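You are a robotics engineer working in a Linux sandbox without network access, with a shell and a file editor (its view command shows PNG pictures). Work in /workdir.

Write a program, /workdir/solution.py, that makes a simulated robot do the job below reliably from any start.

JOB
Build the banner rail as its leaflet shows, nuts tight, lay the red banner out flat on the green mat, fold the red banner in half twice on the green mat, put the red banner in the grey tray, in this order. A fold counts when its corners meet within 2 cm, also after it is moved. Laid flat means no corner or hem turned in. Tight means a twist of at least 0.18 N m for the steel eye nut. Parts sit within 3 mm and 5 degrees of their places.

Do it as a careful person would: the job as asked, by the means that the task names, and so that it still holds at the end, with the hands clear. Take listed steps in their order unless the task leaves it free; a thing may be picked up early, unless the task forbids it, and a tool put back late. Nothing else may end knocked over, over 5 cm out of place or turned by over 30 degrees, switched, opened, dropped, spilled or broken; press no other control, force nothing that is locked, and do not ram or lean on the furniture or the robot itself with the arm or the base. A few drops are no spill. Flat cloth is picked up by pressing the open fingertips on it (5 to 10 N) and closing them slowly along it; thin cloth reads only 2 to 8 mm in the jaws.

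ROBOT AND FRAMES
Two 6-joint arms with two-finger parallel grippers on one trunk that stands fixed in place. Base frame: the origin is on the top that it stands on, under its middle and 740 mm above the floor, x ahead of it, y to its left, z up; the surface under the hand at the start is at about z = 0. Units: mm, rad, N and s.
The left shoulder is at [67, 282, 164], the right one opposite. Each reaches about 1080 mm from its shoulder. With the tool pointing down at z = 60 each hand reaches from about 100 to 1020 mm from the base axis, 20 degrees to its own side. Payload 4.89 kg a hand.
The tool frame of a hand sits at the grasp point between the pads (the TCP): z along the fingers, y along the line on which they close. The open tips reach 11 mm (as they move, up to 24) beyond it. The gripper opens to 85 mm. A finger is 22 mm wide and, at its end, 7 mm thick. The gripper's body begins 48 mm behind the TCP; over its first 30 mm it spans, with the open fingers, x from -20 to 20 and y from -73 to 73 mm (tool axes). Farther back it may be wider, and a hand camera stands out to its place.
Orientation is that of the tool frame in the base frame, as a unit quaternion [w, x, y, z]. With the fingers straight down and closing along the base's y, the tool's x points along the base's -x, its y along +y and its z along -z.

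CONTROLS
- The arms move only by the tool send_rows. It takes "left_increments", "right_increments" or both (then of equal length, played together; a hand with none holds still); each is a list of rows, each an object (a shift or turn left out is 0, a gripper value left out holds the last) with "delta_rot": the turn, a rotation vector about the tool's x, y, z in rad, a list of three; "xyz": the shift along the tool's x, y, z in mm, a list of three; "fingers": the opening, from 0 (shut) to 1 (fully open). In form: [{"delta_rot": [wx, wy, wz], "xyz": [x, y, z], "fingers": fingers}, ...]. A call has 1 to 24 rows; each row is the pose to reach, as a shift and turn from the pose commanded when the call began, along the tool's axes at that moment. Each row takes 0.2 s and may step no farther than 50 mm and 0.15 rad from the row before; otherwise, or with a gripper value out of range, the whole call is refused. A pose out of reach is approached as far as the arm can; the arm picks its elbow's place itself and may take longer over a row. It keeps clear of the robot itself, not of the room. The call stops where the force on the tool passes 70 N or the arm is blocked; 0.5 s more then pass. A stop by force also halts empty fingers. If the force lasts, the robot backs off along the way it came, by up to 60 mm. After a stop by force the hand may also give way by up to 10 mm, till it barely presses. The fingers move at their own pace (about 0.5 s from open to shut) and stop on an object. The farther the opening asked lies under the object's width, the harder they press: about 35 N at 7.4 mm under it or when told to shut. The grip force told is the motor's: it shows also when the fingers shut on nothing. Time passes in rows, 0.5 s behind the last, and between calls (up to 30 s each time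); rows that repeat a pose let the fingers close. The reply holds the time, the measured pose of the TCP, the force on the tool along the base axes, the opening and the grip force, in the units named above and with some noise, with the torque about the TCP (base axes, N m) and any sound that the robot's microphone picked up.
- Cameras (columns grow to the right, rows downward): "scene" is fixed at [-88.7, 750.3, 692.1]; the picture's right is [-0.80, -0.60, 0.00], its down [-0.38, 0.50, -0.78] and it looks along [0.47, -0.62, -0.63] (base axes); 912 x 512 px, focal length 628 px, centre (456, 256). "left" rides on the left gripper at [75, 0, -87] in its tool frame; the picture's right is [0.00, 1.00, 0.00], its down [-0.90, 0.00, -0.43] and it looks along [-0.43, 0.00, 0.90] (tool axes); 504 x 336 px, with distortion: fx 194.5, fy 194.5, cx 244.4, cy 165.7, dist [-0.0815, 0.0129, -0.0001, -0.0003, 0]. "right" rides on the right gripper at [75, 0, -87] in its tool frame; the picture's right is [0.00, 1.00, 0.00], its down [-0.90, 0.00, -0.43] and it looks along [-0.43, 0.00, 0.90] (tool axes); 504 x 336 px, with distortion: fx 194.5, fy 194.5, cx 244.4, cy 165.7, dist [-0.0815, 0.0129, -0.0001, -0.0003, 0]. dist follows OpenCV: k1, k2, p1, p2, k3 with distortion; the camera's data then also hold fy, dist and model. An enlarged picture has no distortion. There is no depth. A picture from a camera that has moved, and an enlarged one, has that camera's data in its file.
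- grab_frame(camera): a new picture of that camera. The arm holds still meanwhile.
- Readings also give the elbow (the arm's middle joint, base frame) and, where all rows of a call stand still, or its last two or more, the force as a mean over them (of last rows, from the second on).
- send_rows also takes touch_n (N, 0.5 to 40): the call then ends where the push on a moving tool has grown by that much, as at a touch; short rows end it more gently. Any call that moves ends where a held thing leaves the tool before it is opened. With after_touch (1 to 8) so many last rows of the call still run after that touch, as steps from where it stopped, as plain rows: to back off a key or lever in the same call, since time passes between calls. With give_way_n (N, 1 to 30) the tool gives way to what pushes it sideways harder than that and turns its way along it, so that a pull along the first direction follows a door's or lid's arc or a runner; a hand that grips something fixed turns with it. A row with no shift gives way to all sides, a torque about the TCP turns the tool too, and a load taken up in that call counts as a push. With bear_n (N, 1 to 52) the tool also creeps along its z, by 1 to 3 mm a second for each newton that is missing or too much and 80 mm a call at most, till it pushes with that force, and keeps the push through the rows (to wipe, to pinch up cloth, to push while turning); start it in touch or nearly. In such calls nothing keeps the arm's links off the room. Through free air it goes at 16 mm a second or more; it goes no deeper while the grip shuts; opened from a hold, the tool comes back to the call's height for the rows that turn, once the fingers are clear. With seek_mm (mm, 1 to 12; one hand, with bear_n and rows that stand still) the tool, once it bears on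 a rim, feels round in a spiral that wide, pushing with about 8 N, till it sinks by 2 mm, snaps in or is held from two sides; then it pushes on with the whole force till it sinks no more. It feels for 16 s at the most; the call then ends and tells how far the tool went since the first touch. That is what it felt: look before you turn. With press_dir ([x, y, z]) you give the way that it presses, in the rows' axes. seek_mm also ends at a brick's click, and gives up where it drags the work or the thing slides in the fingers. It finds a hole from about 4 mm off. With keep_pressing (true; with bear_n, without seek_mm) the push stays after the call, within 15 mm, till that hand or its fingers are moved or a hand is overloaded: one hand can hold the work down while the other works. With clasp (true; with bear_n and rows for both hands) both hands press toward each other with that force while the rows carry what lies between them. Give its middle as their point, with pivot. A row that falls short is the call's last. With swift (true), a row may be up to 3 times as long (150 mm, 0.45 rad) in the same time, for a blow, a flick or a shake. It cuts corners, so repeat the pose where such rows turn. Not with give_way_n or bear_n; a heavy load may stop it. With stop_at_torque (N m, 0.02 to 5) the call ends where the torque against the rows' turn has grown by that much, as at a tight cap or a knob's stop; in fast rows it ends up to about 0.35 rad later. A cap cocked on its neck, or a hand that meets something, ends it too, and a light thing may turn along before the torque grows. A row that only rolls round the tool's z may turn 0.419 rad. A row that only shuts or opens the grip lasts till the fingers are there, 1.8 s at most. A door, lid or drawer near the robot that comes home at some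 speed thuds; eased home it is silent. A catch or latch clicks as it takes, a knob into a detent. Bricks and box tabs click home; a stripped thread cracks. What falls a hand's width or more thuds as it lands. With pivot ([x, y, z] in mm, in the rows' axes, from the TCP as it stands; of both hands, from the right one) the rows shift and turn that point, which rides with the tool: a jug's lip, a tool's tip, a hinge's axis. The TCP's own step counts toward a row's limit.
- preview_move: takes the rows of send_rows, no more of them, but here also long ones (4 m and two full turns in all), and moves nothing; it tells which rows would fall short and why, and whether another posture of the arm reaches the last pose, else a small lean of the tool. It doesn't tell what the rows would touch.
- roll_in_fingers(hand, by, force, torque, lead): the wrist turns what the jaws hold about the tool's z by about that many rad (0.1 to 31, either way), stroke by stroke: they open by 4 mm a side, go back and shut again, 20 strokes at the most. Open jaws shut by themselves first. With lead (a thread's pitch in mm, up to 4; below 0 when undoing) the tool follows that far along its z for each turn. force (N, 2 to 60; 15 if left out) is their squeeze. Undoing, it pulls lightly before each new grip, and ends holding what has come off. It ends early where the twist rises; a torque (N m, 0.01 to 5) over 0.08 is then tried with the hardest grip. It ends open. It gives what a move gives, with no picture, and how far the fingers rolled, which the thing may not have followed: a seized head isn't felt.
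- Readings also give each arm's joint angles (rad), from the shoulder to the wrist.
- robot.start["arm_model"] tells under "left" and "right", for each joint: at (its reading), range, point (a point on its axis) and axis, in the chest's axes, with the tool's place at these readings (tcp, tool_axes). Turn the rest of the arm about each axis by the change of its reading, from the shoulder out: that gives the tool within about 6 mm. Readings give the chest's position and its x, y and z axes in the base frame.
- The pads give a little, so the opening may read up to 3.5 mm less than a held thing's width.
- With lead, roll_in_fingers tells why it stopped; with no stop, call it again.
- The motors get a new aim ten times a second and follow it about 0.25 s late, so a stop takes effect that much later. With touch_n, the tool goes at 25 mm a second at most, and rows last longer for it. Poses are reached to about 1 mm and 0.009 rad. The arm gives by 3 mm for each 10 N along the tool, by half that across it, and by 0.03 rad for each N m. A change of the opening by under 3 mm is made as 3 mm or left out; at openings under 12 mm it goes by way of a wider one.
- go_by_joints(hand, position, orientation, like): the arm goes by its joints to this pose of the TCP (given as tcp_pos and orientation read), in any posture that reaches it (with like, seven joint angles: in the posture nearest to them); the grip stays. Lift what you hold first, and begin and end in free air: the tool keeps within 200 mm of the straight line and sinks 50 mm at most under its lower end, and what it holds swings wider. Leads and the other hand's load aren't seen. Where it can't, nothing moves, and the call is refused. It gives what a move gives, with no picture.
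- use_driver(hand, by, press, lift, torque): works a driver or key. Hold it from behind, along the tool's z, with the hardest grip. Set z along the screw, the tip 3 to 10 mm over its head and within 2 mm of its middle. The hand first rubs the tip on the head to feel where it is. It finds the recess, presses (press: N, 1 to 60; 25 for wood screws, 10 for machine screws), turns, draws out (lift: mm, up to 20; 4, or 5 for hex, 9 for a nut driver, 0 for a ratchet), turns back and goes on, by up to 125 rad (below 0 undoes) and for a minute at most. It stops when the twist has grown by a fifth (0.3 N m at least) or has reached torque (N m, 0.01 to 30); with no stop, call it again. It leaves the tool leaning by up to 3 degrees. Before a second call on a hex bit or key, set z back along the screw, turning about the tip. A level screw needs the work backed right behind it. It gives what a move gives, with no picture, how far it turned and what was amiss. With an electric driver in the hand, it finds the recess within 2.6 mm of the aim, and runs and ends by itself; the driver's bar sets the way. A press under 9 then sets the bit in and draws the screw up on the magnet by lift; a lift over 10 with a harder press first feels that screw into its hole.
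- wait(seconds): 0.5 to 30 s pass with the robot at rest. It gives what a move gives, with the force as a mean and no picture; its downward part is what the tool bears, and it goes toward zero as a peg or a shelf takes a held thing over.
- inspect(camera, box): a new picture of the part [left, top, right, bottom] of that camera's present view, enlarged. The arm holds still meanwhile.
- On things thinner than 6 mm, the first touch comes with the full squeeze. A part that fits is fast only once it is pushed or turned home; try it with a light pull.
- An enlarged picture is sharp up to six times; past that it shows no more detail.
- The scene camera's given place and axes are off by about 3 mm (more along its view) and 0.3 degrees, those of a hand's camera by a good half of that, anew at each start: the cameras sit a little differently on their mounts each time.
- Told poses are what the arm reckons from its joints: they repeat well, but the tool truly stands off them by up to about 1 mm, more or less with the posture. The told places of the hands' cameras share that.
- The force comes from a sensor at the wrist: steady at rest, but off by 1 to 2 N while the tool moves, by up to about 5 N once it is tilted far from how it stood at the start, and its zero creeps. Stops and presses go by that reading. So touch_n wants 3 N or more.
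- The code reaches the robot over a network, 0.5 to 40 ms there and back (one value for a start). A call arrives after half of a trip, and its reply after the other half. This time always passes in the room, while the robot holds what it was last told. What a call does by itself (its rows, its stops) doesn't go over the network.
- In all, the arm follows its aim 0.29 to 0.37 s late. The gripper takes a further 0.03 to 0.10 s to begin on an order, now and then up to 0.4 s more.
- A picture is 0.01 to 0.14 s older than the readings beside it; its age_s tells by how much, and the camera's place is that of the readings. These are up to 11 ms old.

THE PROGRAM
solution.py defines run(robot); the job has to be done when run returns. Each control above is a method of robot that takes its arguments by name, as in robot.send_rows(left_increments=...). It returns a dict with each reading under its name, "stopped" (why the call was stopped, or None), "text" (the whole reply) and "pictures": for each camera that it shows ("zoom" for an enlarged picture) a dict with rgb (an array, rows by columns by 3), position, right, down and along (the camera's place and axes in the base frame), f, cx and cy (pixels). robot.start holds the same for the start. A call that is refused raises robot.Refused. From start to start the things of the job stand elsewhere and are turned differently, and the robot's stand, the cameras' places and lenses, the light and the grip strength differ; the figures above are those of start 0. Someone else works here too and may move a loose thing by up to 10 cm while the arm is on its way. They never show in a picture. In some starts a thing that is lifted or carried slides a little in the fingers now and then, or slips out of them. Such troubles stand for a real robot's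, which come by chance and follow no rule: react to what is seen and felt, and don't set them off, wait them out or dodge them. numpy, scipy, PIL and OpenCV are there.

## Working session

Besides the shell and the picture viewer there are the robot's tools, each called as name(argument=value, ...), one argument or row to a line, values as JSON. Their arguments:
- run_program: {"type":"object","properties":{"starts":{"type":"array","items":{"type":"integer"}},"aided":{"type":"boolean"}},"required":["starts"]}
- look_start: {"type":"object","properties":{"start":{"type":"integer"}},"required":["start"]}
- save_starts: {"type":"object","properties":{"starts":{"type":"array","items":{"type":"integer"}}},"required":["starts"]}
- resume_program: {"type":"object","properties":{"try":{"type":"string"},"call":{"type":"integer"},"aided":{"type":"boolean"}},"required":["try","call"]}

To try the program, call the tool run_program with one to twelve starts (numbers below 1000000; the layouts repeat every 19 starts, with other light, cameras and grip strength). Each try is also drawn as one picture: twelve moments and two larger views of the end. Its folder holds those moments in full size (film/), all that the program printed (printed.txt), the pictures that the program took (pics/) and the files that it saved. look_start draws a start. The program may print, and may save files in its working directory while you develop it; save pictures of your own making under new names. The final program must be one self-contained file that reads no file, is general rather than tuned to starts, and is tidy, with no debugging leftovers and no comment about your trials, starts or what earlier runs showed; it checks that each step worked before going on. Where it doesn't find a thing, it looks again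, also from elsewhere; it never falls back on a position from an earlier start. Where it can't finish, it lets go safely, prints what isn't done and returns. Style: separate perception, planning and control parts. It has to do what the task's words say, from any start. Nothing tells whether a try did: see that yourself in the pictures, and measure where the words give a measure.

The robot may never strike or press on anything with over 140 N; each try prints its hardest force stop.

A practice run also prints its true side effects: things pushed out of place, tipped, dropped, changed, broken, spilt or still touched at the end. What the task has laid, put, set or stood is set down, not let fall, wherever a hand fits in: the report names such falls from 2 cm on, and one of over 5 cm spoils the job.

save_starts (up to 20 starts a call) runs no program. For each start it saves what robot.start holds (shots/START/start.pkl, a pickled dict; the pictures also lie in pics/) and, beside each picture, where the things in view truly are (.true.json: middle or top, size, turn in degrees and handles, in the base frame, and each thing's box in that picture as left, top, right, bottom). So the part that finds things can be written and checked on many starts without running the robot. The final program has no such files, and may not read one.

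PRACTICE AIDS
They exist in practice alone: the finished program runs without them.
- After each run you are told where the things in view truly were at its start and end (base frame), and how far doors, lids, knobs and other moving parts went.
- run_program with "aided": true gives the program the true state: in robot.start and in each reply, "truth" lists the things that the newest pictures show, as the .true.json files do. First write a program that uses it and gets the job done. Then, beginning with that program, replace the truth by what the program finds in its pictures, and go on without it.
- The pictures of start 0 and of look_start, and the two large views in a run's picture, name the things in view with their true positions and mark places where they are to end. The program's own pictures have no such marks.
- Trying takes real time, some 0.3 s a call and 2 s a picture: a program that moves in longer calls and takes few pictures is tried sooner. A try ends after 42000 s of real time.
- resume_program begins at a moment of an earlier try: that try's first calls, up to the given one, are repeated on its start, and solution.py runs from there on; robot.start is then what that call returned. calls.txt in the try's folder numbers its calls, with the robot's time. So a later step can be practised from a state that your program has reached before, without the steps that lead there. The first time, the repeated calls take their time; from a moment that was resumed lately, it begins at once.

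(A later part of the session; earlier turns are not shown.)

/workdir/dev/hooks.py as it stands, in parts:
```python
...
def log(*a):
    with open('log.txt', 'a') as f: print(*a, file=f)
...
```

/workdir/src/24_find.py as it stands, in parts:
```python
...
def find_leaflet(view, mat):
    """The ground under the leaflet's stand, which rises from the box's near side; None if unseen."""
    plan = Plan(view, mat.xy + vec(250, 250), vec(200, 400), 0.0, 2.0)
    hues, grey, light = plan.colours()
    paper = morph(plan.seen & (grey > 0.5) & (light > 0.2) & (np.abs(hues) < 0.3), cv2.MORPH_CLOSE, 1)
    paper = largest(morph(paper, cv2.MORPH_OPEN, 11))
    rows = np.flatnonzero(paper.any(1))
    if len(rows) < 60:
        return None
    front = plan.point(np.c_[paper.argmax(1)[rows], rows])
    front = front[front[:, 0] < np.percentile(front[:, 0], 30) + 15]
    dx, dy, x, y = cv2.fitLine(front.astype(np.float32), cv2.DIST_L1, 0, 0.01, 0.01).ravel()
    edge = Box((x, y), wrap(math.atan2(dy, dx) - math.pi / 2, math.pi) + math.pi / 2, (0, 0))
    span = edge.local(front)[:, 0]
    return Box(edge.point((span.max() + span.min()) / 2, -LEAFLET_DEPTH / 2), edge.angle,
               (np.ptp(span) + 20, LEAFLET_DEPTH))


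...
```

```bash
        foot, axis = lying_nut_frame(part.xy - 11 * direction(part.angle), part.angle, part.floor)
        eye_in_hand = grasp.axes.T @ (foot + EYE_HEIGHT * axis - grasp.position) * (1, 0, 1)
        axis_in_hand = unit(grasp.axes.T @ axis * (1, 0, 1))
        spot = self.scene.free_spot((70, 70)).xy
        meeting = at_height(spot, 150)
        giving = tool(math.pi / 2, -0.93) if axis_in_hand[0] < 0 else tool(-math.pi / 2, 0.93)
        axis = giving @ axis_in_hand
        taking = np.c_[-1 * vec(1, 0, 0), np.cross(axis, vec(1, 0, 0)), -axis]
        self.reach("right", meeting - giving @ eye_in_hand, giving, 160, step=70)
        if not self.holds(grasp):
            return
        arms.travel({"left": (meeting + 75 * axis, taking)}, 300, opening=26)
        eye = arms.position("right") + arms.axes("right") @ eye_in_hand
        arms.move("left", eye + 16 * axis, taking, step=25)
        arms.move("left", opening=0)
        if not 3.0 < arms.width("left") < 9.0:
            arms.move("left", opening=30)
            arms.shift("left", 70 * axis)
            self.clear_for("right")
            self.set_aside(part, grasp, 160)
            return
        self.let_go("right", 40)
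        back = (at_height(spot + vec(0, -260), 220), tool(math.pi / 2, -0.3) if axis_in_hand[0] < 0 else tool(-math.pi / 2, 0.3))
        standing = at_height(spot, MAT_TOP + EYE_HEIGHT + 16)
        arms.move("right", *back, step=70, swing=0.2)
        arms.move("left", standing + 12 * UP, tool(0))
        if arms.width("left") > 3.0:
            self.lower("left", standing - 4 * UP, 4.0)
            self.scene.note(Sighting(spot, 0.0, 1.0, "standing nut", MAT_TOP))
        self.let_go("left", 26)


class RailBuilder:
    """Puts the strip, the spacers and the eye nuts on the rail's studs, as the leaflet shows."""

    def __init__(self, arms, eyes, scene, bench):
        self.arms, self.eyes, self.scene, self.bench = arms, eyes, scene, bench
        self.studs = []

    def build(self):
        self.find_kit()
        self.bench.calibrate()
        self.repeat(self.fit_strip, "the strip is not on the rail")
        for index in range(2):
            self.repeat(lambda: self.fit_spacer(index), "a spacer is not on its stud")
        for index in range(2):
            self.repeat(lambda: self.fit_nut(index), "an eye nut is not tight")

    @staticmethod
    def repeat(step, complaint):
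        if not any(step() for _ in range(8)):
            raise Failed(complaint)

    def find_kit(self):
        if not self.bench.search(lambda: self.scene.rail and self.scene.strip, strip_is_loose=True):
            raise Failed("the rail and its strip were not both found")

    def measure_studs(self):
        rail = self.scene.rail
        seen = [self.bench.look_down(at_height(rail.point(s * STUD_OFFSET), STUD_TOP - 10), stud(RAIL_TOP), radius=14)
                for s in (-1, 1)]
        span = seen[1].xy - seen[0].xy
        if min(s.score for s in seen) < 0.25 or abs(norm(span) - 2 * STUD_OFFSET) > 2:
            return False
        self.studs = [s.xy for s in seen]
        self.scene.rail = Box(np.mean(self.studs, 0), heading(span), RAIL_SIZE)
        return True

    def measure_strip(self):
        strip, holes = self.scene.strip, []
        for angle in (strip.angle, strip.angle + math.pi):
            hole = at_height(strip.xy + STUD_OFFSET * direction(angle), strip.floor + STRIP_THICKNESS)
            holes.append(self.bench.look_down(hole, strip_end(strip.floor), angle + vec(-0.04, 0, 0.04), radius=34))
        span = holes[0].xy - holes[1].xy
        if min(hole.score for hole in holes) < 0.25 or abs(norm(span) - 2 * STUD_OFFSET) > 2.5:
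            return False
        self.scene.strip = Sighting((holes[0].xy + holes[1].xy) / 2, heading(span), 1.0, "strip", strip.floor)
        return True

    def fit_strip(self):
        bench, scene = self.bench, self.scene
        plain = bench.choose_grasp(scene.strip).is_plain()
        taken = (not plain or self.measure_studs() and self.measure_strip()) and bench.take(scene.strip)
        if not taken:
            self.find_kit()
            return False
        strip, grasp = taken
        if plain and grasp.is_plain():
            spin = turn(UP * wrap(scene.rail.angle - strip.angle, math.pi))
            if self.thread_on(strip, grasp, scene.rail.xy, RAIL_TOP, spin):
                bench.let_go("right", grasp.opening)
                scene.strip = None
                return True
        if bench.holds(grasp):
            bench.set_aside(strip, grasp)
        else:
            self.find_kit()
        return False

    def thread_on(self, part, grasp, xy, seat, spin, carry=95.0):
        """Lowers a held part over the studs until its underside is at the height of the seat."""
        arms, bench = self.arms, self.bench
        offset = grasp.axes.T @ (at_height(part.xy, part.floor) - grasp.position) * (1, 0, 1)
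        axes = spin @ grasp.axes
        seated = at_height(xy, seat) - axes @ offset
        above = seated + (STUD_TOP + 3 - seat) * UP
        bench.reach("right", above + 8 * UP, axes, carry, step=60)
        arms.settle("right", above, axes)
        if not bench.holds(grasp):
            return False
        if bench.lower("right", seated) > 1.3 and bench.holds(grasp):
            arms.call("send_rows", right_increments=[{}] * 3, bear_n=8, seek_mm=3)
        if bench.holds(grasp) and abs(arms.position("right")[2] - seated[2]) < 1.5:
            return True
        arms.move("right", at_height(arms.position("right"), above[2] + 10), step=15)
        return False

    def fetch(self, kind, lying):
        """Gets a part of this kind into the right hand, upright; returns it with the grasp, or None."""
        bench, scene = self.bench, self.scene

        def wanted():
            return [part for part in scene.parts if part.kind in (kind, lying)]

        for _ in range(5):
            if not wanted() and not bench.search(wanted):
                raise Failed(f"no {kind.split()[1]} was found")
            part = min(wanted(), key=lambda part: norm(part.xy - scene.mat.xy) - 1000 * (part.kind == kind))
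            taken = bench.take(part)
            if not taken:
                continue
            part, grasp = taken
            if part.kind == kind and grasp.is_plain():
                return taken
            if part.kind == lying == "lying nut" and grasp.is_plain():
                bench.stand_up(part, grasp)
            else:
                bench.set_aside(part, grasp, 140.0)
        return None

    def fit_spacer(self, index):
        bench, seat = self.bench, RAIL_TOP + STRIP_THICKNESS
        seen = bench.look_down(at_height(self.studs[index], STUD_TOP - 8), stud(seat), reach=5, radius=14)
        if seen.score > 0.25:
            self.studs[index] = seen.xy
        taken = self.fetch("flat spacer", "tipped spacer")
        if not taken:
            return False
        part, grasp = taken
        spin = turn(UP * (0.0 - grasp.yaw))
        if self.thread_on(part, grasp, self.studs[index], seat, spin):
            bench.let_go("right", grasp.opening)
            point = at_height(self.studs[index], seat + SPACER_HEIGHT)
            seen = fit_outline(self.eyes.spot("right", point, 25), flat_spacer(seat), point[:2], 8)
            return seen.score > 0.4 and norm(seen.xy - point[:2]) < 2
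        if bench.holds(grasp):
            bench.set_aside(part, grasp)
        return False

    def fit_nut(self, index):
        bench, seat = self.bench, RAIL_TOP + STRIP_THICKNESS
        taken = self.fetch("standing nut", "lying nut")
        if not taken:
            return False
        part, grasp = taken
        xy = self.studs[index]
        spin = turn(UP * (arm_heading("right", at_height(xy, 90)) + 2.85 - grasp.yaw))
        if self.thread_on(part, grasp, xy, STUD_TOP - 2.2, spin, 140.0):
            return self.screw_down(xy)
        if bench.holds(grasp):
            bench.set_aside(part, grasp, 140.0)
        return False

    def screw_down(self, xy):
        """Starts the thread under a light push, then turns the nut half a turn at a time until it is tight."""
        arms = self.arms
        height, turned = arms.position("right")[2], 5.7
        arms.call("send_rows", right_increments=[{}] * 2, bear_n=6)
        arms.call("send_rows", right_increments=[{"delta_rot": [0, 0, 0.38 * k]} for k in range(1, 16)], bear_n=6)
        arms.call("send_rows", right_increments=[{"xyz": [0, 0, -1.5]}])
        tight = False
        for _ in range(20):
            back = leveled(arms.axes("right")) @ turn(UP * -math.pi)
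            arms.follow([{"right": (None, None, 40)}] + [
                {"right": (at_height(xy, height - turned / 6.283), back @ turn(UP * math.pi * k / 2))} for k in (1, 0)]
                + [{"right": (None, None, 0)}], swing=0.42)
            if not 3 < arms.width("right") < 9:
                break
            rest, start = arms.state["right_ft_torque"][2], arms.joints("right")[-1]
            rows = [{"delta_rot": [0, 0, math.pi * k / 8], "xyz": [0, 0, k / 16]} for k in range(1, 9)]
            snug = arms.call("send_rows", right_increments=rows, stop_at_torque=0.12)["stopped"]
            while snug and arms.joints("right")[-1] < 2.95:
                twist = arms.state["right_ft_torque"][2] - rest
                count = min(24, int((3.0 - arms.joints("right")[-1]) / 0.03))
                tight = twist > TIGHT_TORQUE - 0.04
                if tight:
                    break
                rows = [{"delta_rot": [0, 0, 0.03 * k]} for k in range(1, count + 1)]
                if arms.call("send_rows", right_increments=rows, stop_at_torque=TIGHT_TORQUE - twist)["stopped"]:
                    tight = True
                    break
            turned += arms.joints("right")[-1] - start
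            if tight:
                break
        self.bench.let_go("right", 40)
        return tight
E
cat >> src/10_geometry.py <<'E'


def leveled(axes):
    return tool(split_yaw(axes)[0])
E
python - <<'E'
s=open('/workdir/src/50_arms.py').read()
s=s.replace('''    def travel(''','''    def settle(self, hand, position, axes):
        """Goes to a pose nearby and trims the error that is left."""
        for _ in range(3):
            self.move(hand, position, axes, step=12)
            if norm((self.position(hand) - position)[:2]) < 0.35:
                return

    def travel(''')
open('/workdir/src/50_arms.py','w').write(s)
E
cat > dev/hooks.py <<'E'

import pickle, time, sys, traceback
T0 = time.time(); PICN = [0]; TRUTH = {}
def log(*a):
    with open('log.txt', 'a') as f: print(*a, file=f)
def _who(skip=()):
    f = sys._getframe(2); names = []
    while f and len(names) < 2:
        n = f.f_code.co_name
        if n not in ('call', 'play', 'follow', 'move', 'shift', 'travel', 'enlarge', 'spot', 'area', 'whole', 'reach', '<lambda>', '<listcomp>', '<genexpr>', '<dictcomp>', '_call', '_w') : names.append(n)
        f = f.f_back
    return '<'.join(names)
def f1(v): return '(' + ','.join('%.1f' % x for x in v) + ')'
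_call0 = Arms.call; CALLN = [0]
def _call(self, control, **k):
    CALLN[0] += 1
    try: r = _call0(self, control, **k)
    except Exception as e:
        log(CALLN[0], 'REFUSED', _who(), control, str(e)[:200]); raise
    tr = r.get('truth') or []
    tr = tr['things'] if isinstance(tr, dict) else tr
    TRUTH['now'] = tr
    if control in ('grab_frame', 'inspect'):
        pic = dict(r['pictures']['zoom' if control == 'inspect' else k['camera']]); PICN[0] += 1
        pic['png'] = cv2.imencode('.png', np.asarray(pic.pop('rgb')))[1]
        name = '%03d_%s' % (PICN[0], _who().split('<')[0])
        pickle.dump({'pic': pic, 'truth': tr, 'hand': k['camera'], 'mount': TRUTH.get('mount', {}).get(k['camera']), 'state': {a: b for a, b in self.state.items() if a not in ('pictures', 'truth', 'text', 'arm_model')}}, open(name + '.pkl', 'wb'))
        log(CALLN[0], '  pic', name)
    elif control == 'preview_move':
        if not r['text'].startswith('every'): log(CALLN[0], '  no', _who(), r['text'][:110].replace('\n', ' '))
    else:
        hs = [h for h in HANDS if h + '_increments' in k or k.get('hand') == h] or HANDS
        opt = ' '.join('%s=%.2g' % (a, b) for a, b in k.items() if isinstance(b, (int, float)) and a != 'swift')
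        s = (r['stopped'] or ''); s = s.split('): ')[-1][:45] if s else ''
        log(CALLN[0], r['time_s'], _who(), opt, *['%s%s F%s T%.2f j%.2f w%.1f' % (h[0], f1(r[h + '_tcp_pos']), f1(r.get(h + '_mean force', r[h + '_ft_force'])), r[h + '_ft_torque'][2], r[h + '_joint angles'][-1], r[h + '_width']) for h in hs], ('STOP ' + s) if s else '')
    return r
Arms.call = _call
_eyes0 = Eyes.__init__
def _eyes(self, arms):
    _eyes0(self, arms); TRUTH['mount'] = self.mount
Eyes.__init__ = _eyes
def show(x):
    if isinstance(x, Sighting): return '[%s %s %.0f s%.2f]' % (x.kind, f1(x.xy), math.degrees(x.angle), x.score)
    if isinstance(x, Box): return '[box %s %.1f %s]' % (f1(x.xy), math.degrees(x.angle), f1(x.size))
    if isinstance(x, Grasp): return '[grasp %s yaw%.2f lean%.2f>%.2f]' % (x.hand, x.yaw, x.lean, x.towards)
    if isinstance(x, np.ndarray): return f1(x.ravel()[:12])
    if isinstance(x, (list, tuple)): return '(' + ' '.join(show(y) for y in x) + ')'
    if isinstance(x, float): return '%.2f' % x
    return str(x)[:150]
def trace(owner, *names):
    for name in names:
        def make(fn, name):
            def _w(*a, **k):
                r = fn(*a, **k); log('   =', name, show(r)); return r
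            return _w
        if owner is None: globals()[name] = make(globals()[name], name)
        else: setattr(owner, name, make(getattr(owner, name), name))
def truths(*keys):
    log('   truth', *['%s%s/%s/%s' % (t['name'].split()[-1], f1(t.get('centre', t.get('top'))), t.get('yaw'), t.get('tilt')) for t in TRUTH.get('now', []) if any(k in t['name'] for k in keys)])
def guarded(go):
    def run(robot):
        try: go(robot)
        except Exception: log(traceback.format_exc())
        log('real', time.time() - T0)
    return run
E
cat > dev/r1.py <<'E'
trace(None,'fit_part','find_bar','find_mat','find_leaflet','calibrate_mount','find_specks')
trace(Bench,'look_down','choose_grasp','check_from_hover','take','lower')
trace(Scene,'free_spot')
trace(RailBuilder,'fit_strip','fit_spacer','fit_nut','thread_on','screw_down','measure_studs','measure_strip')
def go(robot):
    arms=Arms(robot); eyes=Eyes(arms); scene=Scene(); bench=Bench(arms,eyes,scene)
    bench.overview(); RailBuilder(arms,eyes,scene,bench).build(); log('DONE')
    arms.travel({'right':(at_height(scene.rail.xy,220),tool(math.pi/2))},200); eyes.area('right',scene.rail.xy,vec(160,60),40); truths('rail','strip','spacer','nut')
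run=guarded(go)
E
python - <<'E'
s=open('/workdir/dev/lib.py').read()
s=s.replace("d=pickle.load(open(f,'rb'));","d=pickle.load(open(f,'rb'))\n    if 'png' in d['pic']: d['pic']['rgb']=cv2.imdecode(d['pic']['png'],1)\n   ")
s+="def view_of(d): return View(d['pic'],d['mount'] if d.get('mount') is not None else np.zeros(6))\n"
open('/workdir/dev/lib.py','w').write(s)
s=open('/workdir/dev/pk.py').read()
s=s.replace("im=d['pic']['rgb'][:,:,::-1].copy()","im=(cv2.imdecode(d['pic']['png'],1) if 'png' in d['pic'] else d['pic']['rgb'])[:,:,::-1].copy()")
open('/workdir/dev/pk.py','w').write(s)
E
cd dev && cat > t6.py <<'E'
from lib import *
for R in sorted(glob.glob('/workdir/runs/012_*')):
    A=alltruth(R); sc=Scene(); v=View(load(R+'/001_over.pkl')['pic']); sc.overview=v; sc.mat=find_mat([v]); sc.leaflet=L=find_leaflet(v,sc.mat); sc.rail=Box(rail_of(A)[:2],0,RAIL_SIZE)
    s=tru(A,'strip')[0]; sc.strip=Sighting(s['centre'][:2],math.radians(s['yaw']),1,'strip')
    sc.parts=[Sighting(t['centre'][:2],0,1,'flat spacer') for t in tru(A,'spacer')]+[Sighting(t['centre'][:2]-3.3*direction(math.radians(t['yaw']-90)),math.radians(t['yaw']-90),1,'lying nut') for t in tru(A,'nut')]
    print(R[-2:],L.xy-tru(A,'leaflet')[0]['centre'][:2],round(L.angle,2),L.size,sc.free_spot((70,70)).xy-sc.mat.xy,sc.free_spot(STRIP_SIZE+20).xy-sc.mat.xy,[ (lambda o:(o[0].hand[0],o[0].lean,len(o)) if o else None)(grasp_options(p,sc)) for p in [sc.strip]+sc.parts])
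E
python t6.py
```

```text
10 [2.7  9.95] 1.58 [451.97 195.  ] [  0. 220.] [  0. 220.] [('r', 0.0, 19), ('r', 0.0, 97), ('r', 0.2, 43), ('r', 0.0, 22), ('r', 0.0, 42)]
12 [1.76 8.57] 1.58 [457.98 195.  ] [  0. 220.] [  0. 220.] [('r', 0.0, 19), ('r', 0.0, 125), ('r', 0.0, 71), ('r', 0.0, 25), ('r', 0.0, 36)]
13 [  3.87 100.48] 1.59 [272. 195.] [  0. 220.] [  0. 220.] [('r', 0.0, 18), ('r', 0.0, 142), ('r', 0.0, 90), ('r', 0.0, 27), ('r', 0.0, 22)]
14 [ 0.5 96. ] 1.57 [276. 195.] [  0. 220.] [  0. 220.] [('r', 0.0, 19), ('r', 0.0, 77), ('r', 0.0, 113), ('r', 0.0, 27), ('r', 0.0, 42)]
16 [-1.09 11.88] 1.58 [455.99 195.  ] [ -0.92 220.  ] [ -0.92 220.  ] [('r', 0.0, 19), ('r', 0.0, 90), ('l', 0.0, 19), ('r', 0.2, 26), ('r', 0.0, 28)]
t2 [5.5 5. ] 1.57 [452. 195.] [  0. 220.] [  0. 220.] [('r', 0.0, 19), ('l', 0.0, 18), ('r', 0.0, 80), ('r', 0.2, 32), ('r', 0.0, 18)]
t5 [ 7.44 13.05] 1.57 [458. 195.] [  0. 220.] [  0. 220.] [('r', 0.0, 19), ('r', 0.0, 66), ('r', 0.2, 109), ('r', 0.0, 26), ('r', 0.0, 26)]
t6 [ 1.74 11.58] 1.58 [451.99 195.  ] [  0. 220.] [  0. 220.] [('r', 0.5, 8), ('r', 0.0, 79), ('r', 0.0, 130), ('r', 0.0, 31), ('r', 0.2, 32)]
t7 [0.46 7.48] 1.58 [456. 195.] [  0. 220.] [  0. 220.] [('r', 0.0, 19), ('r', 0.0, 101), ('r', 0.2, 92), ('r', 0.2, 22), ('r', 0.35, 24)]
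t8 [  0.65 102.07] 1.58 [267.95 195.  ] [  0. 220.] [  0. 220.] [('r', 0.0, 17), ('r', 0.0, 79), ('r', 0.0, 65), ('r', 0.0, 32), ('r', 0.0, 35)]
```

```bash
cd /workdir && sed -i 's/(np.abs(hues) < 0.3), cv2.MORPH_CLOSE, 1)/(np.abs(hues) < 0.3), cv2.MORPH_CLOSE, 4)/' src/24_find.py && cd dev && python t6.py | cut -c1-60 && cd .. && cat src/*.py dev/hooks.py dev/r1.py > solution.py && python -m pyflakes solution.py 2>/dev/null | head
```

```text
10 [ 2.2  10.21] 1.58 [447.93 195.  ] [  0. 220.] [  0. 220.
12 [1.68 7.59] 1.58 [456. 195.] [  0. 220.] [  0. 220.] [('r
13 [4.46 8.93] 1.58 [457.97 195.  ] [  0. 220.] [  0. 220.] 
14 [0.5 6. ] 1.57 [456. 195.] [  0. 220.] [  0. 220.] [('r',
16 [-1.88 11.38] 1.57 [456. 195.] [ -0.92 220.  ] [ -0.92 22
t2 [5.5 5. ] 1.57 [452. 195.] [  0. 220.] [  0. 220.] [('r',
t5 [ 7.5 13. ] 1.57 [458. 195.] [  0. 220.] [  0. 220.] [('r
t6 [ 1.63 11.59] 1.58 [451.99 195.  ] [  0. 220.] [  0. 220.
t7 [-0.5  7. ] 1.57 [456. 195.] [  0. 220.] [  0. 220.] [('r
t8 [1.32 9.04] 1.58 [449.97 195.  ] [  0. 220.] [  0. 220.] 
```

run_program(
  starts=[0,2,6,12],
  aided=true,
)

```text
start 0: the program ran to its end; ended at 262 s after 304 calls; force stops 0; side effects: none; picture: runs/013_start0/film.png
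truly, at the start (base frame, mm): black clamp strip middle [348.0, 297.0, 5.0], turned 1.0 degrees; white nylon spacer middle [368.0, 423.0, 5.0], turned 15.0 degrees; steel eye nut middle [274.0, 437.0, 8.0], turned 161.0 degrees; steel eye nut middle [389.0, 364.0, 8.0], turned 29.0 degrees; red banner middle [347.0, -36.0, 23.0], its own corners [[218.0, -102.0, 4.0], [331.0, -54.0, 4.0], [498.0, -105.0, 4.0], [369.0, 24.0, 39.0]], 24% lying open; green mat top [372.0, -100.0, 3.0], turned -90.0 degrees; grey tray top [327.0, -535.0, 4.0], turned -103.0 degrees; banner rail leaflet middle [644.0, 200.0, 133.0], turned -90.0 degrees; banner rail middle [372.0, 235.0, 29.0], turned 0.0 degrees
truly, at the end (base frame, mm): black clamp strip middle [372.0, 235.0, 29.0], turned 0.0 degrees; white nylon spacer middle [368.0, 423.0, 5.0], turned 15.0 degrees; steel eye nut middle [274.0, 437.0, 8.0], turned 161.0 degrees; steel eye nut middle [392.0, 356.0, 8.0], turned 26.0 degrees; red banner middle [347.0, -36.0, 23.0], its own corners [[218.0, -102.0, 4.0], [331.0, -54.0, 4.0], [498.0, -105.0, 4.0], [369.0, 24.0, 39.0]], 24% lying open; green mat top [372.0, -100.0, 3.0], turned -90.0 degrees; grey tray top [327.0, -535.0, 4.0], turned -103.0 degrees; banner rail middle [372.0, 235.0, 29.0], turned 0.0 degrees; banner rail leaflet middle [644.0, 200.0, 133.0], turned -90.0 degrees

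start 2: the program ran to its end; ended at 390 s after 367 calls; force stops 0; side effects: none; picture: runs/013_start2/film.png
truly, at the start (base frame, mm): black clamp strip middle [368.0, 299.0, 5.0], turned -2.0 degrees; white nylon spacer middle [593.0, 460.0, 5.0], turned 127.0 degrees; white nylon spacer middle [242.0, 399.0, 5.0], turned -10.0 degrees; steel eye nut middle [485.0, 400.0, 8.0], turned 90.0 degrees; steel eye nut middle [328.0, 450.0, 8.0], turned 117.0 degrees; red banner middle [361.0, -112.0, 27.0], its own corners [[287.0, -202.0, 4.0], [369.0, -169.0, 4.0], [480.0, -174.0, 7.0], [373.0, -75.0, 52.0]], 21% lying open; green mat top [372.0, -100.0, 3.0], turned -90.0 degrees; grey tray top [452.0, -519.0, 4.0], turned -91.0 degrees; banner rail leaflet middle [644.0, 200.0, 133.0], turned -90.0 degrees; banner rail middle [372.0, 235.0, 29.0], turned 0.0 degrees
truly, at the end (base frame, mm): black clamp strip middle [372.0, 235.0, 29.0], turned 0.0 degrees; white nylon spacer middle [487.0, 236.0, 38.0], turned -39.0 degrees; white nylon spacer middle [257.0, 236.0, 38.0], turned 177.0 degrees; steel eye nut middle [343.0, 131.0, 11.0], turned -62.0 degrees; steel eye nut middle [362.0, 111.0, 11.0], turned 142.0 degrees; red banner middle [361.0, -112.0, 27.0], its own corners [[287.0, -202.0, 4.0], [369.0, -169.0, 4.0], [480.0, -174.0, 7.0], [373.0, -75.0, 52.0]], 21% lying open; green mat top [372.0, -100.0, 3.0], turned -90.0 degrees; banner rail middle [372.0, 236.0, 29.0], turned 0.0 degrees; banner rail leaflet middle [644.0, 200.0, 133.0], turned -90.0 degrees

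start 6: the program ran to its end; ended at 312 s after 348 calls; force stops 0; side effects: none; picture: runs/013_start6/film.png
truly, at the start (base frame, mm): black clamp strip middle [307.0, 479.0, 5.0], turned 5.0 degrees; white nylon spacer middle [198.0, 357.0, 5.0], turned -131.0 degrees; white nylon spacer middle [392.0, 359.0, 5.0], turned -49.0 degrees; steel eye nut middle [495.0, 335.0, 8.0], turned 146.0 degrees; steel eye nut middle [453.0, 406.0, 8.0], turned 52.0 degrees; red banner middle [347.0, -101.0, 27.0], its own corners [[226.0, -152.0, 4.0], [336.0, -159.0, 4.0], [480.0, -197.0, 12.0], [363.0, -36.0, 52.0]], 23% lying open; green mat top [372.0, -50.0, 3.0], turned -90.0 degrees
truly, at the end (base frame, mm): black clamp strip middle [372.0, 286.0, 29.0], turned 0.0 degrees; white nylon spacer middle [487.0, 286.0, 38.0], turned 71.0 degrees; white nylon spacer middle [257.0, 286.0, 38.0], turned -74.0 degrees; steel eye nut middle [495.0, 335.0, 8.0], turned 146.0 degrees; steel eye nut middle [453.0, 406.0, 8.0], turned 52.0 degrees; grey tray top [317.0, -473.0, 4.0], turned -102.0 degrees; banner rail middle [372.0, 286.0, 29.0], turned 0.0 degrees; banner rail leaflet middle [644.0, 250.0, 133.0], turned -90.0 degrees

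start 12: the program ran to its end; ended at 107 s after 118 calls; force stops 0; side effects: none; picture: runs/013_start12/film.png
truly, at the start (base frame, mm): black clamp strip middle [364.0, 271.0, 5.0], turned -1.0 degrees; white nylon spacer middle [446.0, 372.0, 5.0], turned 63.0 degrees; white nylon spacer middle [176.0, 391.0, 5.0], turned -85.0 degrees; steel eye nut middle [37.0, 172.0, 8.0], turned -7.0 degrees; steel eye nut middle [375.0, 348.0, 8.0], turned 125.0 degrees; red banner middle [367.0, -94.0, 25.0], its own corners [[288.0, -198.0, 4.0], [391.0, -157.0, 4.0], [525.0, -120.0, 6.0], [369.0, -22.0, 29.0]], 23% lying open; green mat top [372.0, -150.0, 3.0], turned -90.0 degrees; grey tray top [401.0, -581.0, 4.0], turned -84.0 degrees; banner rail leaflet middle [644.0, 150.0, 133.0], turned -90.0 degrees; banner rail middle [372.0, 185.0, 29.0], turned 0.0 degrees
truly, at the end (base frame, mm): black clamp strip middle [373.0, 187.0, 29.0], turned 0.0 degrees; white nylon spacer middle [258.0, 186.0, 38.0], turned 0.0 degrees; white nylon spacer middle [291.0, 223.0, 5.0], turned -85.0 degrees; steel eye nut middle [37.0, 172.0, 8.0], turned -7.0 degrees; steel eye nut middle [375.0, 348.0, 8.0], turned 125.0 degrees; red banner middle [367.0, -94.0, 25.0], its own corners [[288.0, -198.0, 4.0], [391.0, -157.0, 4.0], [525.0, -120.0, 6.0], [369.0, -22.0, 29.0]], 23% lying open; green mat top [372.0, -150.0, 3.0], turned -90.0 degrees; grey tray top [401.0, -581.0, 4.0], turned -84.0 degrees; banner rail middle [373.0, 186.0, 29.0], turned 0.0 degrees; banner rail leaflet middle [644.0, 150.0, 133.0], turned -90.0 degrees
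```

```bash
cd /workdir; grep -v -E "pic |find_specks|find_bar" runs/013_start12/log.txt | cut -c1-170 | sed -n '1,200p' | awk 'NR>14' | head -130
```

```text
23 25.9 calibrate<build  r(371.1,68.8,82.6) F(-0.1,0.1,0.0) T0.00 j-0.80 w85.1 
25 27.8 calibrate<build  r(371.2,68.7,48.2) F(-0.5,-0.2,0.4) T0.00 j-2.35 w85.1 
27 29.0 calibrate<build  r(309.8,69.9,173.2) F(-0.6,0.0,-0.3) T0.00 j-2.27 w85.1 
   = calibrate_mount ((-1.5,0.4,0.3,-0.0,0.0,0.0) 0.08)
   = choose_grasp [grasp right yaw0.00 lean0.00>0.00]
30 32.1 look_down<measure_studs  r(276.6,185.5,114.9) F(-0.5,-0.1,0.1) T0.00 j1.02 w85.1 
   = look_down [ (255.9,184.5) 0 s0.48]
32 33.6 look_down<measure_studs  r(507.1,185.6,117.5) F(-0.3,0.0,0.0) T0.00 j0.76 w85.1 
   = look_down [ (486.0,184.1) 0 s0.38]
   = measure_studs True
34 35.1 look_down<measure_strip  r(496.8,270.5,83.5) F(-0.3,-0.5,0.0) T0.02 j0.84 w85.1 
   = look_down [ (478.1,269.2) -1 s0.51]
36 37.0 look_down<measure_strip  r(269.5,270.5,84.8) F(-0.3,0.2,0.1) T0.02 j1.09 w85.1 
   = look_down [ (248.2,272.1) 179 s0.50]
   = measure_strip True
   = choose_grasp [grasp right yaw-0.01 lean0.00>0.00]
39 38.7 take<fit_strip  r(364.0,270.7,80.2) F(-0.6,-0.1,0.1) T0.02 j0.99 w42.0 
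   = check_from_hover [strip (363.2,270.6) -1 s1.00]
41 40.0 grip<take  r(362.5,270.0,47.6) F(-0.2,0.1,-0.1) T0.02 j0.99 w42.0 
42 41.5 grip<take touch_n=8 r(362.6,270.3,24.5) F(0.2,0.1,0.2) T0.01 j0.99 w42.0 
43 42.5 grip<take  r(362.7,270.4,24.7) F(-0.1,-0.1,0.2) T0.00 j0.99 w27.9 
44 43.2 grip<take  r(362.8,270.4,55.2) F(-0.2,0.0,-1.0) T-0.02 j0.99 w27.9 
   = take ([strip (363.2,270.6) -1 s1.00] [grasp right yaw-0.01 lean0.00>0.00])
45 44.6 thread_on<fit_strip  r(370.5,185.1,86.3) F(-0.3,0.0,-1.2) T0.00 j0.91 w27.9 
46 45.4 settle<thread_on  r(371.0,184.8,79.2) F(-0.5,0.1,-0.7) T0.01 j0.89 w27.9 
47 46.2 settle<thread_on  r(370.0,183.8,78.8) F(-0.6,-0.1,-1.2) T0.02 j0.91 w27.9 
48 47.0 settle<thread_on  r(371.1,184.7,78.6) F(-0.7,0.4,-0.8) T0.00 j0.90 w27.9 
49 49.2 lower<thread_on touch_n=5 r(370.8,184.2,48.6) F(-0.5,-0.1,0.2) T0.00 j0.90 w27.9 STOP the force on the tool changed by as much as w
   = lower -0.60
   = thread_on True
50 50.2 let_go<fit_strip  r(370.8,184.1,48.5) F(-0.7,0.2,-0.0) T0.01 j0.90 w42.0 
51 51.2 let_go<fit_strip  r(370.4,184.1,99.1) F(-0.5,0.0,-0.4) T-0.01 j0.90 w42.0 
   = fit_strip True
52 52.4 look_down<fit_spacer  r(275.7,184.2,117.2) F(-0.2,0.1,-0.2) T0.00 j1.02 w42.0 
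   = look_down [ (255.9,183.4) 0 s0.59]
54   no can_follow<choose_grasp right hand would fall short: row 8, 9 (row 8: joint 3 at its end (1 is at the shoulder); short by 22.0 mm and 
55   no can_follow<choose_grasp right hand would fall short: row 8, 9 (row 8: joint 3 at its end (1 is at the shoulder); short by 22.0 mm and 
56   no can_follow<choose_grasp right hand would fall short: row 8, 9 (row 8: joint 3 at its end (1 is at the shoulder); short by 22.0 mm and 
57   no can_follow<choose_grasp right hand would fall short: row 8, 9 (row 8: joint 3 at its end (1 is at the shoulder); short by 22.0 mm and 
58   no can_follow<choose_grasp right hand would fall short: row 8, 9 (row 8: joint 3 at its end (1 is at the shoulder); short by 22.0 mm and 
59   no can_follow<choose_grasp right hand would fall short: row 8, 9 (row 8: joint 3 at its end (1 is at the shoulder); short by 22.0 mm and 
60   no can_follow<choose_grasp right hand would fall short: row 8, 9 (row 8: joint 3 at its end (1 is at the shoulder); short by 22.0 mm and 
61   no can_follow<choose_grasp right hand would fall short: row 8, 9 (row 8: joint 3 at its end (1 is at the shoulder); short by 22.0 mm and 
62   no can_follow<choose_grasp right hand would fall short: row 8, 9 (row 8: joint 3 at its end (1 is at the shoulder); short by 22.0 mm and 
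63   no can_follow<choose_grasp right hand would fall short: row 8, 9, 10 (row 8: joint 3 at its end (1 is at the shoulder); short by 21.0 mm 
64   no can_follow<choose_grasp right hand would fall short: row 8, 9 (row 8: joint 3 at its end (1 is at the shoulder); short by 22.0 mm and 
   = choose_grasp [grasp right yaw0.93 lean0.20>4.07]
66 54.4 take<fetch  r(436.3,360.6,82.4) F(0.1,-0.2,0.7) T0.02 j0.04 w30.0 
   = fit_part [flat spacer (445.2,370.9) 0 s0.72]
   = check_from_hover [flat spacer (445.2,370.9) 0 s0.72]
68 55.6 grip<take  r(440.0,365.1,49.5) F(-0.1,-0.8,0.8) T0.02 j0.04 w30.0 
69 57.1 grip<take touch_n=8 r(442.7,367.0,26.5) F(0.1,0.0,0.3) T0.02 j0.04 w30.0 
70 58.3 grip<take  r(442.7,367.0,26.7) F(0.1,-0.1,0.6) T0.02 j0.04 w17.7 
71 59.1 grip<take  r(442.6,366.9,57.0) F(-0.1,-0.9,0.1) T0.03 j0.04 w17.7 
   = take ([flat spacer (445.2,370.9) 0 s0.72] [grasp right yaw0.93 lean0.20>4.07])
   = free_spot [box (371.0,69.0) 0.0 (70.0,70.0)]
72 61.5 set_aside<fetch  r(368.5,64.1,43.4) F(-0.3,-0.5,0.5) T0.03 j-0.17 w17.7 
73 63.0 lower<set_aside touch_n=4 r(369.2,65.2,29.5) F(-0.3,-0.6,1.2) T0.01 j-0.17 w17.7 STOP the force on the tool changed by as much as w
   = lower -0.20
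74 64.0 let_go<set_aside  r(369.2,65.2,29.4) F(-0.1,-0.4,0.8) T0.02 j-0.17 w36.5 
75 65.0 let_go<set_aside  r(364.2,57.2,79.3) F(0.0,-0.7,0.1) T0.03 j-0.17 w36.5 
   = choose_grasp [grasp right yaw0.73 lean0.00>0.00]
77 66.4 take<fetch  r(370.2,69.9,83.5) F(-0.9,-0.2,-0.1) T0.02 j0.05 w30.4 
   = fit_part [flat spacer (371.9,68.8) 0 s0.73]
   = check_from_hover [flat spacer (371.9,68.8) 0 s0.73]
79 67.5 grip<take  r(372.5,68.8,50.0) F(-0.9,-0.1,0.1) T0.00 j0.04 w30.4 
80 69.0 grip<take touch_n=8 r(371.5,68.1,28.4) F(-1.0,0.1,-0.3) T0.02 j0.04 w30.4 
81 70.0 grip<take  r(371.4,68.1,28.5) F(-1.1,0.0,0.1) T0.02 j0.04 w17.3 
82 70.7 grip<take  r(371.6,68.2,58.8) F(-0.6,0.1,-0.5) T-0.01 j0.04 w17.3 
   = take ([flat spacer (371.9,68.8) 0 s0.73] [grasp right yaw0.73 lean0.00>0.00])
83 72.5 thread_on<fit_spacer  r(254.9,183.6,87.4) F(-0.3,-0.1,-0.3) T0.00 j1.05 w17.3 
84 73.3 settle<thread_on  r(255.2,183.5,79.7) F(-0.7,0.5,-0.4) T0.01 j1.04 w17.3 
85 74.4 lower<thread_on touch_n=5 r(255.0,183.7,75.7) F(-0.6,0.2,-0.1) T-0.02 j1.04 w17.3 STOP the force on the tool changed by as much as w
   = lower 16.70
86 80.7 thread_on<fit_spacer bear_n=8 seek_mm=3 r(255.7,187.0,58.2) F(-1.0,1.0,6.2) T0.00 j1.04 w17.3 STOP it sank and bears again, or is held from two 
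   = thread_on True
87 81.6 let_go<fit_spacer  r(255.7,187.0,58.2) F(-0.8,-0.5,-0.1) T-0.01 j1.04 w30.4 
88 82.6 let_go<fit_spacer  r(255.8,188.2,108.8) F(-0.3,-0.1,-0.6) T-0.01 j1.04 w30.4 
   = fit_spacer False
90 83.8 look_down<fit_spacer  r(275.5,183.6,116.8) F(-0.6,0.1,-0.3) T0.00 j1.02 w30.4 
   = look_down [ (256.7,184.8) 0 s0.38]
92   no can_follow<choose_grasp right hand would fall short: row 8, 9, 10 (row 8: the arm would meet the other arm; short by 18.0 mm and 0.209
93   no can_follow<choose_grasp right hand would fall short: row 8, 9, 10 (row 8: the arm would meet the other arm; short by 18.0 mm and 0.105
94   no can_follow<choose_grasp right hand would fall short: row 8, 9, 10 (row 8: the arm would meet the other arm; short by 18.0 mm and 0.175
95   no can_follow<choose_grasp right hand would fall short: row 8, 9, 10 (row 8: the arm would meet the other arm; short by 18.0 mm and 0.052
96   no can_follow<choose_grasp right hand would fall short: row 8, 9, 10 (row 8: the arm would meet the other arm; short by 18.0 mm and 0.14 
97   no can_follow<choose_grasp right hand would fall short: row 8, 9, 10 (row 8: the arm would meet the other arm; short by 17.0 mm and 3.264
98   no can_follow<choose_grasp right hand would fall short: row 8, 9, 10 (row 8: the arm would meet the other arm; short by 18.0 mm and 0.017
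99   no can_follow<choose_grasp right hand would fall short: row 8, 9, 10 (row 8: the arm would meet the other arm; short by 18.0 mm and 0.105
100   no can_follow<choose_grasp right hand would fall short: row 7, 8, 9, 10 (row 7: joint 6 at its end (1 is at the shoulder); short by 7.0 m
101   no can_follow<choose_grasp right hand would fall short: row 8, 9, 10 (row 8: the arm would meet the other arm; short by 18.0 mm and 0.017
102   no can_follow<choose_grasp right hand would fall short: row 8, 9, 10 (row 8: the arm would meet the other arm; short by 18.0 mm and 0.052
   = choose_grasp [grasp right yaw2.89 lean0.20>6.03]
104 87.1 take<fetch  r(189.7,387.3,81.7) F(-0.8,-0.4,0.2) T-0.02 j-1.70 w30.4 
   = fit_part [flat spacer (174.4,390.1) 0 s0.72]
   = check_from_hover [flat spacer (174.4,390.1) 0 s0.72]
106 88.3 grip<take  r(182.6,387.2,48.6) F(-0.4,-0.1,0.1) T-0.01 j-1.70 w30.4 
107 89.8 grip<take touch_n=8 r(178.2,389.0,28.6) F(-0.1,-0.3,0.4) T-0.02 j-1.69 w30.4 
108 90.8 grip<take  r(178.2,389.0,28.1) F(-0.3,-0.2,0.7) T-0.02 j-1.68 w17.3 
109 91.5 grip<take  r(178.2,388.7,58.0) F(-0.3,0.1,-0.3) T-0.01 j-1.68 w17.3 
   = take ([flat spacer (174.4,390.1) 0 s0.72] [grasp right yaw2.89 lean0.20>6.03])
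   = free_spot [box (371.0,69.0) 0.0 (70.0,70.0)]
110 92.4 set_aside<fetch  r(178.1,388.9,66.9) F(-0.3,-0.2,0.1) T-0.03 j-1.68 w17.3 
111 101.3 lower<set_aside touch_n=4 r(279.9,219.3,46.9) F(0.1,1.6,-0.1) T-0.02 j-1.92 w17.3 STOP the force on the tool changed by as much as w
   = lower 15.80
112 102.3 let_go<set_aside  r(279.8,220.3,47.3) F(0.1,4.5,2.6) T-0.03 j-1.92 w37.2 
113 103.2 let_go<set_aside  r(289.8,216.7,94.8) F(-0.3,0.0,0.0) T-0.03 j-1.93 w36.5 
   = choose_grasp [grasp right yaw0.73 lean0.00>0.00]
115 105.9 take<fetch  r(371.6,69.0,84.0) F(-0.2,0.0,0.0) T0.01 j0.04 w30.4 
   = fit_part None
   = fit_part None
   = check_from_hover None
   = take None
117   no can_follow<choose_grasp right hand would fall short: row 7, 8, 9, 10 (row 7: the arm would meet the other arm; short by 11.0 mm and 0.
118   no can_follow<choose_grasp right hand would fall short: row 6, 7, 8, 9, 10 (row 6: the arm would meet the other arm; short by 39.0 mm and
Traceback (most recent call last):
  File "solution.py", line 1301, in run
    try: go(robot)
         ~~^^^^^^^
  File "solution.py", line 1311, in go
    bench.overview(); RailBuilder(arms,eyes,scene,bench).build(); log('DONE')
                      ~~~~~~~~~~~~~~~~~~~~~~~~~~~~~~~~~~~~~~~~^^
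  File "solution.py", line 1078, in build
    self.repeat(lambda: self.fit_spacer(index), "a spacer is not on its stud")
    ~~~~~~~~~~~^^^^^^^^^^^^^^^^^^^^^^^^^^^^^^^^^^^^^^^^^^^^^^^^^^^^^^^^^^^^^^^
  File "solution.py", line 1084, in repeat
    if not any(step() for _ in range(8)):
           ~~~^^^^^^^^^^^^^^^^^^^^^^^^^^
  File "solution.py", line 1084, in <genexpr>
    if not any(step() for _ in range(8)):
```

```bash
cd /workdir && for s in 0 2 6; do echo "== $s"; grep -E "thread_on|= fit_(strip|spacer|nut)|= look_down|= lower|stand_up|Failed|real" runs/013_start$s/log.txt | grep -v "= thread_on" | sed 's/STOP the force on the tool changed.*/TOUCH/; s/<[a-z_]* / /' | cut -c1-125 | head -46; done
```

```text
== 0
   = look_down [ (257.2,234.9) 0 s0.54]
   = look_down [ (486.5,235.4) 0 s0.42]
   = look_down [ (462.7,299.3) 1 s0.49]
   = look_down [ (233.5,296.1) 181 s0.47]
44 43.1 thread_on  r(372.3,235.3,87.6) F(0.3,0.1,-0.8) T0.00 j0.94 w28.0 
45 44.1 settle  r(372.2,235.3,80.1) F(0.1,-0.4,-0.7) T0.01 j0.94 w28.0 
46 46.5 lower touch_n=5 r(372.2,235.3,49.9) F(-0.1,0.0,0.2) T0.02 j0.94 w28.0 TOUCH
   = lower -0.30
   = fit_strip True
   = look_down [ (257.0,235.4) 0 s0.59]
   = fit_spacer False
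   = look_down [ (257.0,235.5) 0 s0.58]
   = fit_spacer False
   = look_down [ (256.9,235.2) 0 s0.60]
   = fit_spacer False
   = look_down [ (257.1,235.4) 0 s0.58]
   = fit_spacer False
   = look_down [ (257.0,235.3) 0 s0.59]
   = fit_spacer False
   = look_down [ (257.0,235.3) 0 s0.59]
   = fit_spacer False
   = look_down [ (257.0,235.1) 0 s0.59]
   = fit_spacer False
   = look_down [ (256.9,235.1) 0 s0.57]
   = fit_spacer False
    raise Failed(complaint)
<run_path>.Failed: a spacer is not on its stud
real 705.6952736377716
== 2
   = look_down [ (258.0,235.1) 0 s0.48]
   = look_down [ (487.4,234.9) 0 s0.41]
   = look_down [ (484.1,293.8) -3 s0.50]
   = look_down [ (254.1,304.1) 177 s0.57]
45 47.6 thread_on  r(371.6,235.6,87.3) F(-0.6,0.9,0.2) T0.01 j0.95 w28.1 
46 48.5 settle  r(372.3,234.7,79.8) F(-0.4,1.0,0.1) T0.01 j0.95 w28.1 
47 49.4 settle  r(371.8,235.4,79.6) F(-0.4,1.0,-0.1) T0.01 j0.95 w28.1 
48 50.3 settle  r(371.8,235.4,79.4) F(-0.6,1.4,-0.3) T0.02 j0.95 w28.1 
49 52.5 lower touch_n=5 r(372.6,234.8,49.3) F(-1.0,1.0,1.4) T0.06 j0.95 w28.1 TOUCH
   = lower -0.50
   = fit_strip True
   = look_down [ (257.4,235.3) 0 s0.60]
61 67.2 thread_on  r(258.0,235.2,87.2) F(-0.6,1.1,0.7) T0.03 j1.07 w17.0 
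62 68.1 settle  r(257.8,235.3,79.0) F(-0.5,0.5,0.0) T0.03 j1.08 w17.0 
63 69.2 lower touch_n=5 r(257.8,235.3,76.6) F(-0.9,0.9,0.9) T0.02 j1.08 w17.0 TOUCH
   = lower 17.70
64 74.4 thread_on bear_n=8 seek_mm=3 r(256.6,235.7,58.5) F(-1.3,-0.2,6.3) T0.02 j1.09 w17.0 STOP it sank and bears again, or 
   = fit_spacer True
   = look_down [ (487.7,235.3) 0 s0.61]
   = lower -0.10
90 110.7 thread_on  r(487.2,235.9,88.3) F(-1.3,0.1,0.9) T0.02 j0.83 w17.0 
91 111.5 settle  r(488.6,235.8,80.5) F(-0.2,0.9,1.0) T0.01 j0.82 w17.0 
92 112.4 settle  r(487.4,235.1,80.3) F(-0.1,0.9,0.4) T0.01 j0.82 w17.0 
93 113.3 settle  r(488.5,234.4,80.3) F(-0.8,0.7,-0.1) T0.01 j0.83 w17.0 
94 115.2 lower touch_n=5 r(487.9,235.9,59.6) F(-0.4,1.0,1.3) T0.01 j0.83 w17.0 TOUCH
   = lower -0.50
   = fit_spacer True
   = lower 0.00
116 139.6 stand_up  r(375.6,89.5,143.1) F(-0.6,1.9,2.1) T-0.13 j-0.86 w21.5 
117 143.7 stand_up  l(373.6,177.8,194.4) F(1.0,1.6,-0.9) T-0.09 j-0.47 w26.3 
118 145.0 stand_up  l(375.3,132.3,159.5) F(1.2,1.6,-1.1) T-0.11 j-0.21 w26.3 
119 146.1 stand_up  l(375.4,132.5,159.7) F(1.2,1.9,-0.8) T-0.11 j-0.22 w5.9 
120 147.2 let_go  r(375.6,89.2,142.9) F(0.2,2.3,2.6) T-0.04 j-0.85 w40.3 
121 148.3 let_go  r(375.9,49.2,172.1) F(0.1,2.6,1.7) T-0.06 j-0.96 w40.3 
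122 149.9 stand_up  r(375.3,-140.4,221.5) F(0.2,1.4,0.9) T-0.01 j-1.34 w40.3 
123 151.9 stand_up  l(375.5,118.5,56.0) F(0.3,-0.1,0.6) T0.02 j0.45 w0.0 STOP the held thing left the tool; the commanded p
124 153.0 let_go  l(375.6,118.7,55.8) F(0.4,0.1,0.4) T0.03 j0.45 w25.9 
125 154.1 let_go  l(375.2,118.5,106.0) F(0.5,-0.3,-0.4) T0.00 j0.45 w25.9 
   = lower 14.80
   = fit_nut False
   = fit_nut False
   = fit_nut False
   = fit_nut False
   = fit_nut False
   = fit_nut False
   = fit_nut False
== 6
   = lower 2.80
   = fit_strip False
   = look_down [ (257.9,283.5) 0 s0.43]
   = look_down [ (487.5,283.6) 0 s0.38]
   = look_down [ (487.4,169.8) 0 s0.48]
   = look_down [ (257.6,168.6) 180 s0.47]
68 71.7 thread_on  r(371.6,283.8,86.9) F(0.1,0.0,-0.6) T0.01 j0.97 w28.0 
69 72.5 settle  r(373.5,283.2,79.3) F(-0.1,0.1,-0.7) T-0.01 j0.98 w28.0 
70 73.4 settle  r(372.4,283.5,79.0) F(0.4,0.1,-0.4) T0.00 j0.97 w28.0 
71 74.2 settle  r(372.4,283.5,78.7) F(0.1,0.1,-0.8) T0.00 j0.98 w28.0 
72 75.7 lower touch_n=5 r(372.7,283.9,70.5) F(0.2,0.1,-0.8) T0.00 j0.98 w28.0 TOUCH
   = lower 20.90
73 80.2 thread_on bear_n=8 seek_mm=3 r(373.5,284.4,49.0) F(-0.3,-0.1,3.1) T0.02 j0.95 w28.0 STOP it sank and bears again, or 
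   = fit_strip True
   = look_down [ (257.3,283.6) 0 s0.61]
85 91.8 thread_on  r(257.4,283.1,87.0) F(0.2,0.2,0.3) T-0.01 j1.11 w17.6 
86 92.6 settle  r(257.8,283.4,80.0) F(0.2,-0.3,0.4) T0.00 j1.11 w17.6 
87 94.5 lower touch_n=5 r(257.6,283.9,58.8) F(0.1,-0.1,1.3) T-0.02 j1.11 w17.6 TOUCH
   = lower -0.50
   = fit_spacer True
   = look_down [ (487.4,283.0) 0 s0.61]
100 110.8 thread_on  r(487.6,282.5,88.7) F(-0.1,0.0,0.0) T-0.01 j0.86 w17.2 
101 111.6 settle  r(486.8,282.9,79.3) F(0.1,0.1,0.3) T0.00 j0.86 w17.2 
102 112.5 settle  r(487.8,283.4,80.1) F(0.2,-0.1,0.3) T-0.01 j0.87 w17.2 
103 113.3 settle  r(487.3,282.7,80.6) F(0.3,0.0,0.5) T-0.02 j0.86 w17.2 
104 114.5 lower touch_n=5 r(487.3,282.7,77.3) F(0.0,0.2,0.6) T-0.01 j0.86 w17.2 TOUCH
   = lower 17.70
105 118.3 thread_on bear_n=8 seek_mm=3 r(487.0,283.4,58.9) F(-0.6,-0.4,5.0) T-0.01 j0.87 w17.2 STOP it sank and bears again, 
   = fit_spacer True
   = fit_nut False
   = fit_nut False
   = fit_nut False
   = fit_nut False
   = fit_nut False
   = fit_nut False
   = fit_nut False
   = fit_nut False
    raise Failed(complaint)
<run_path>.Failed: an eye nut is not tight
real 1319.4973740577698
```

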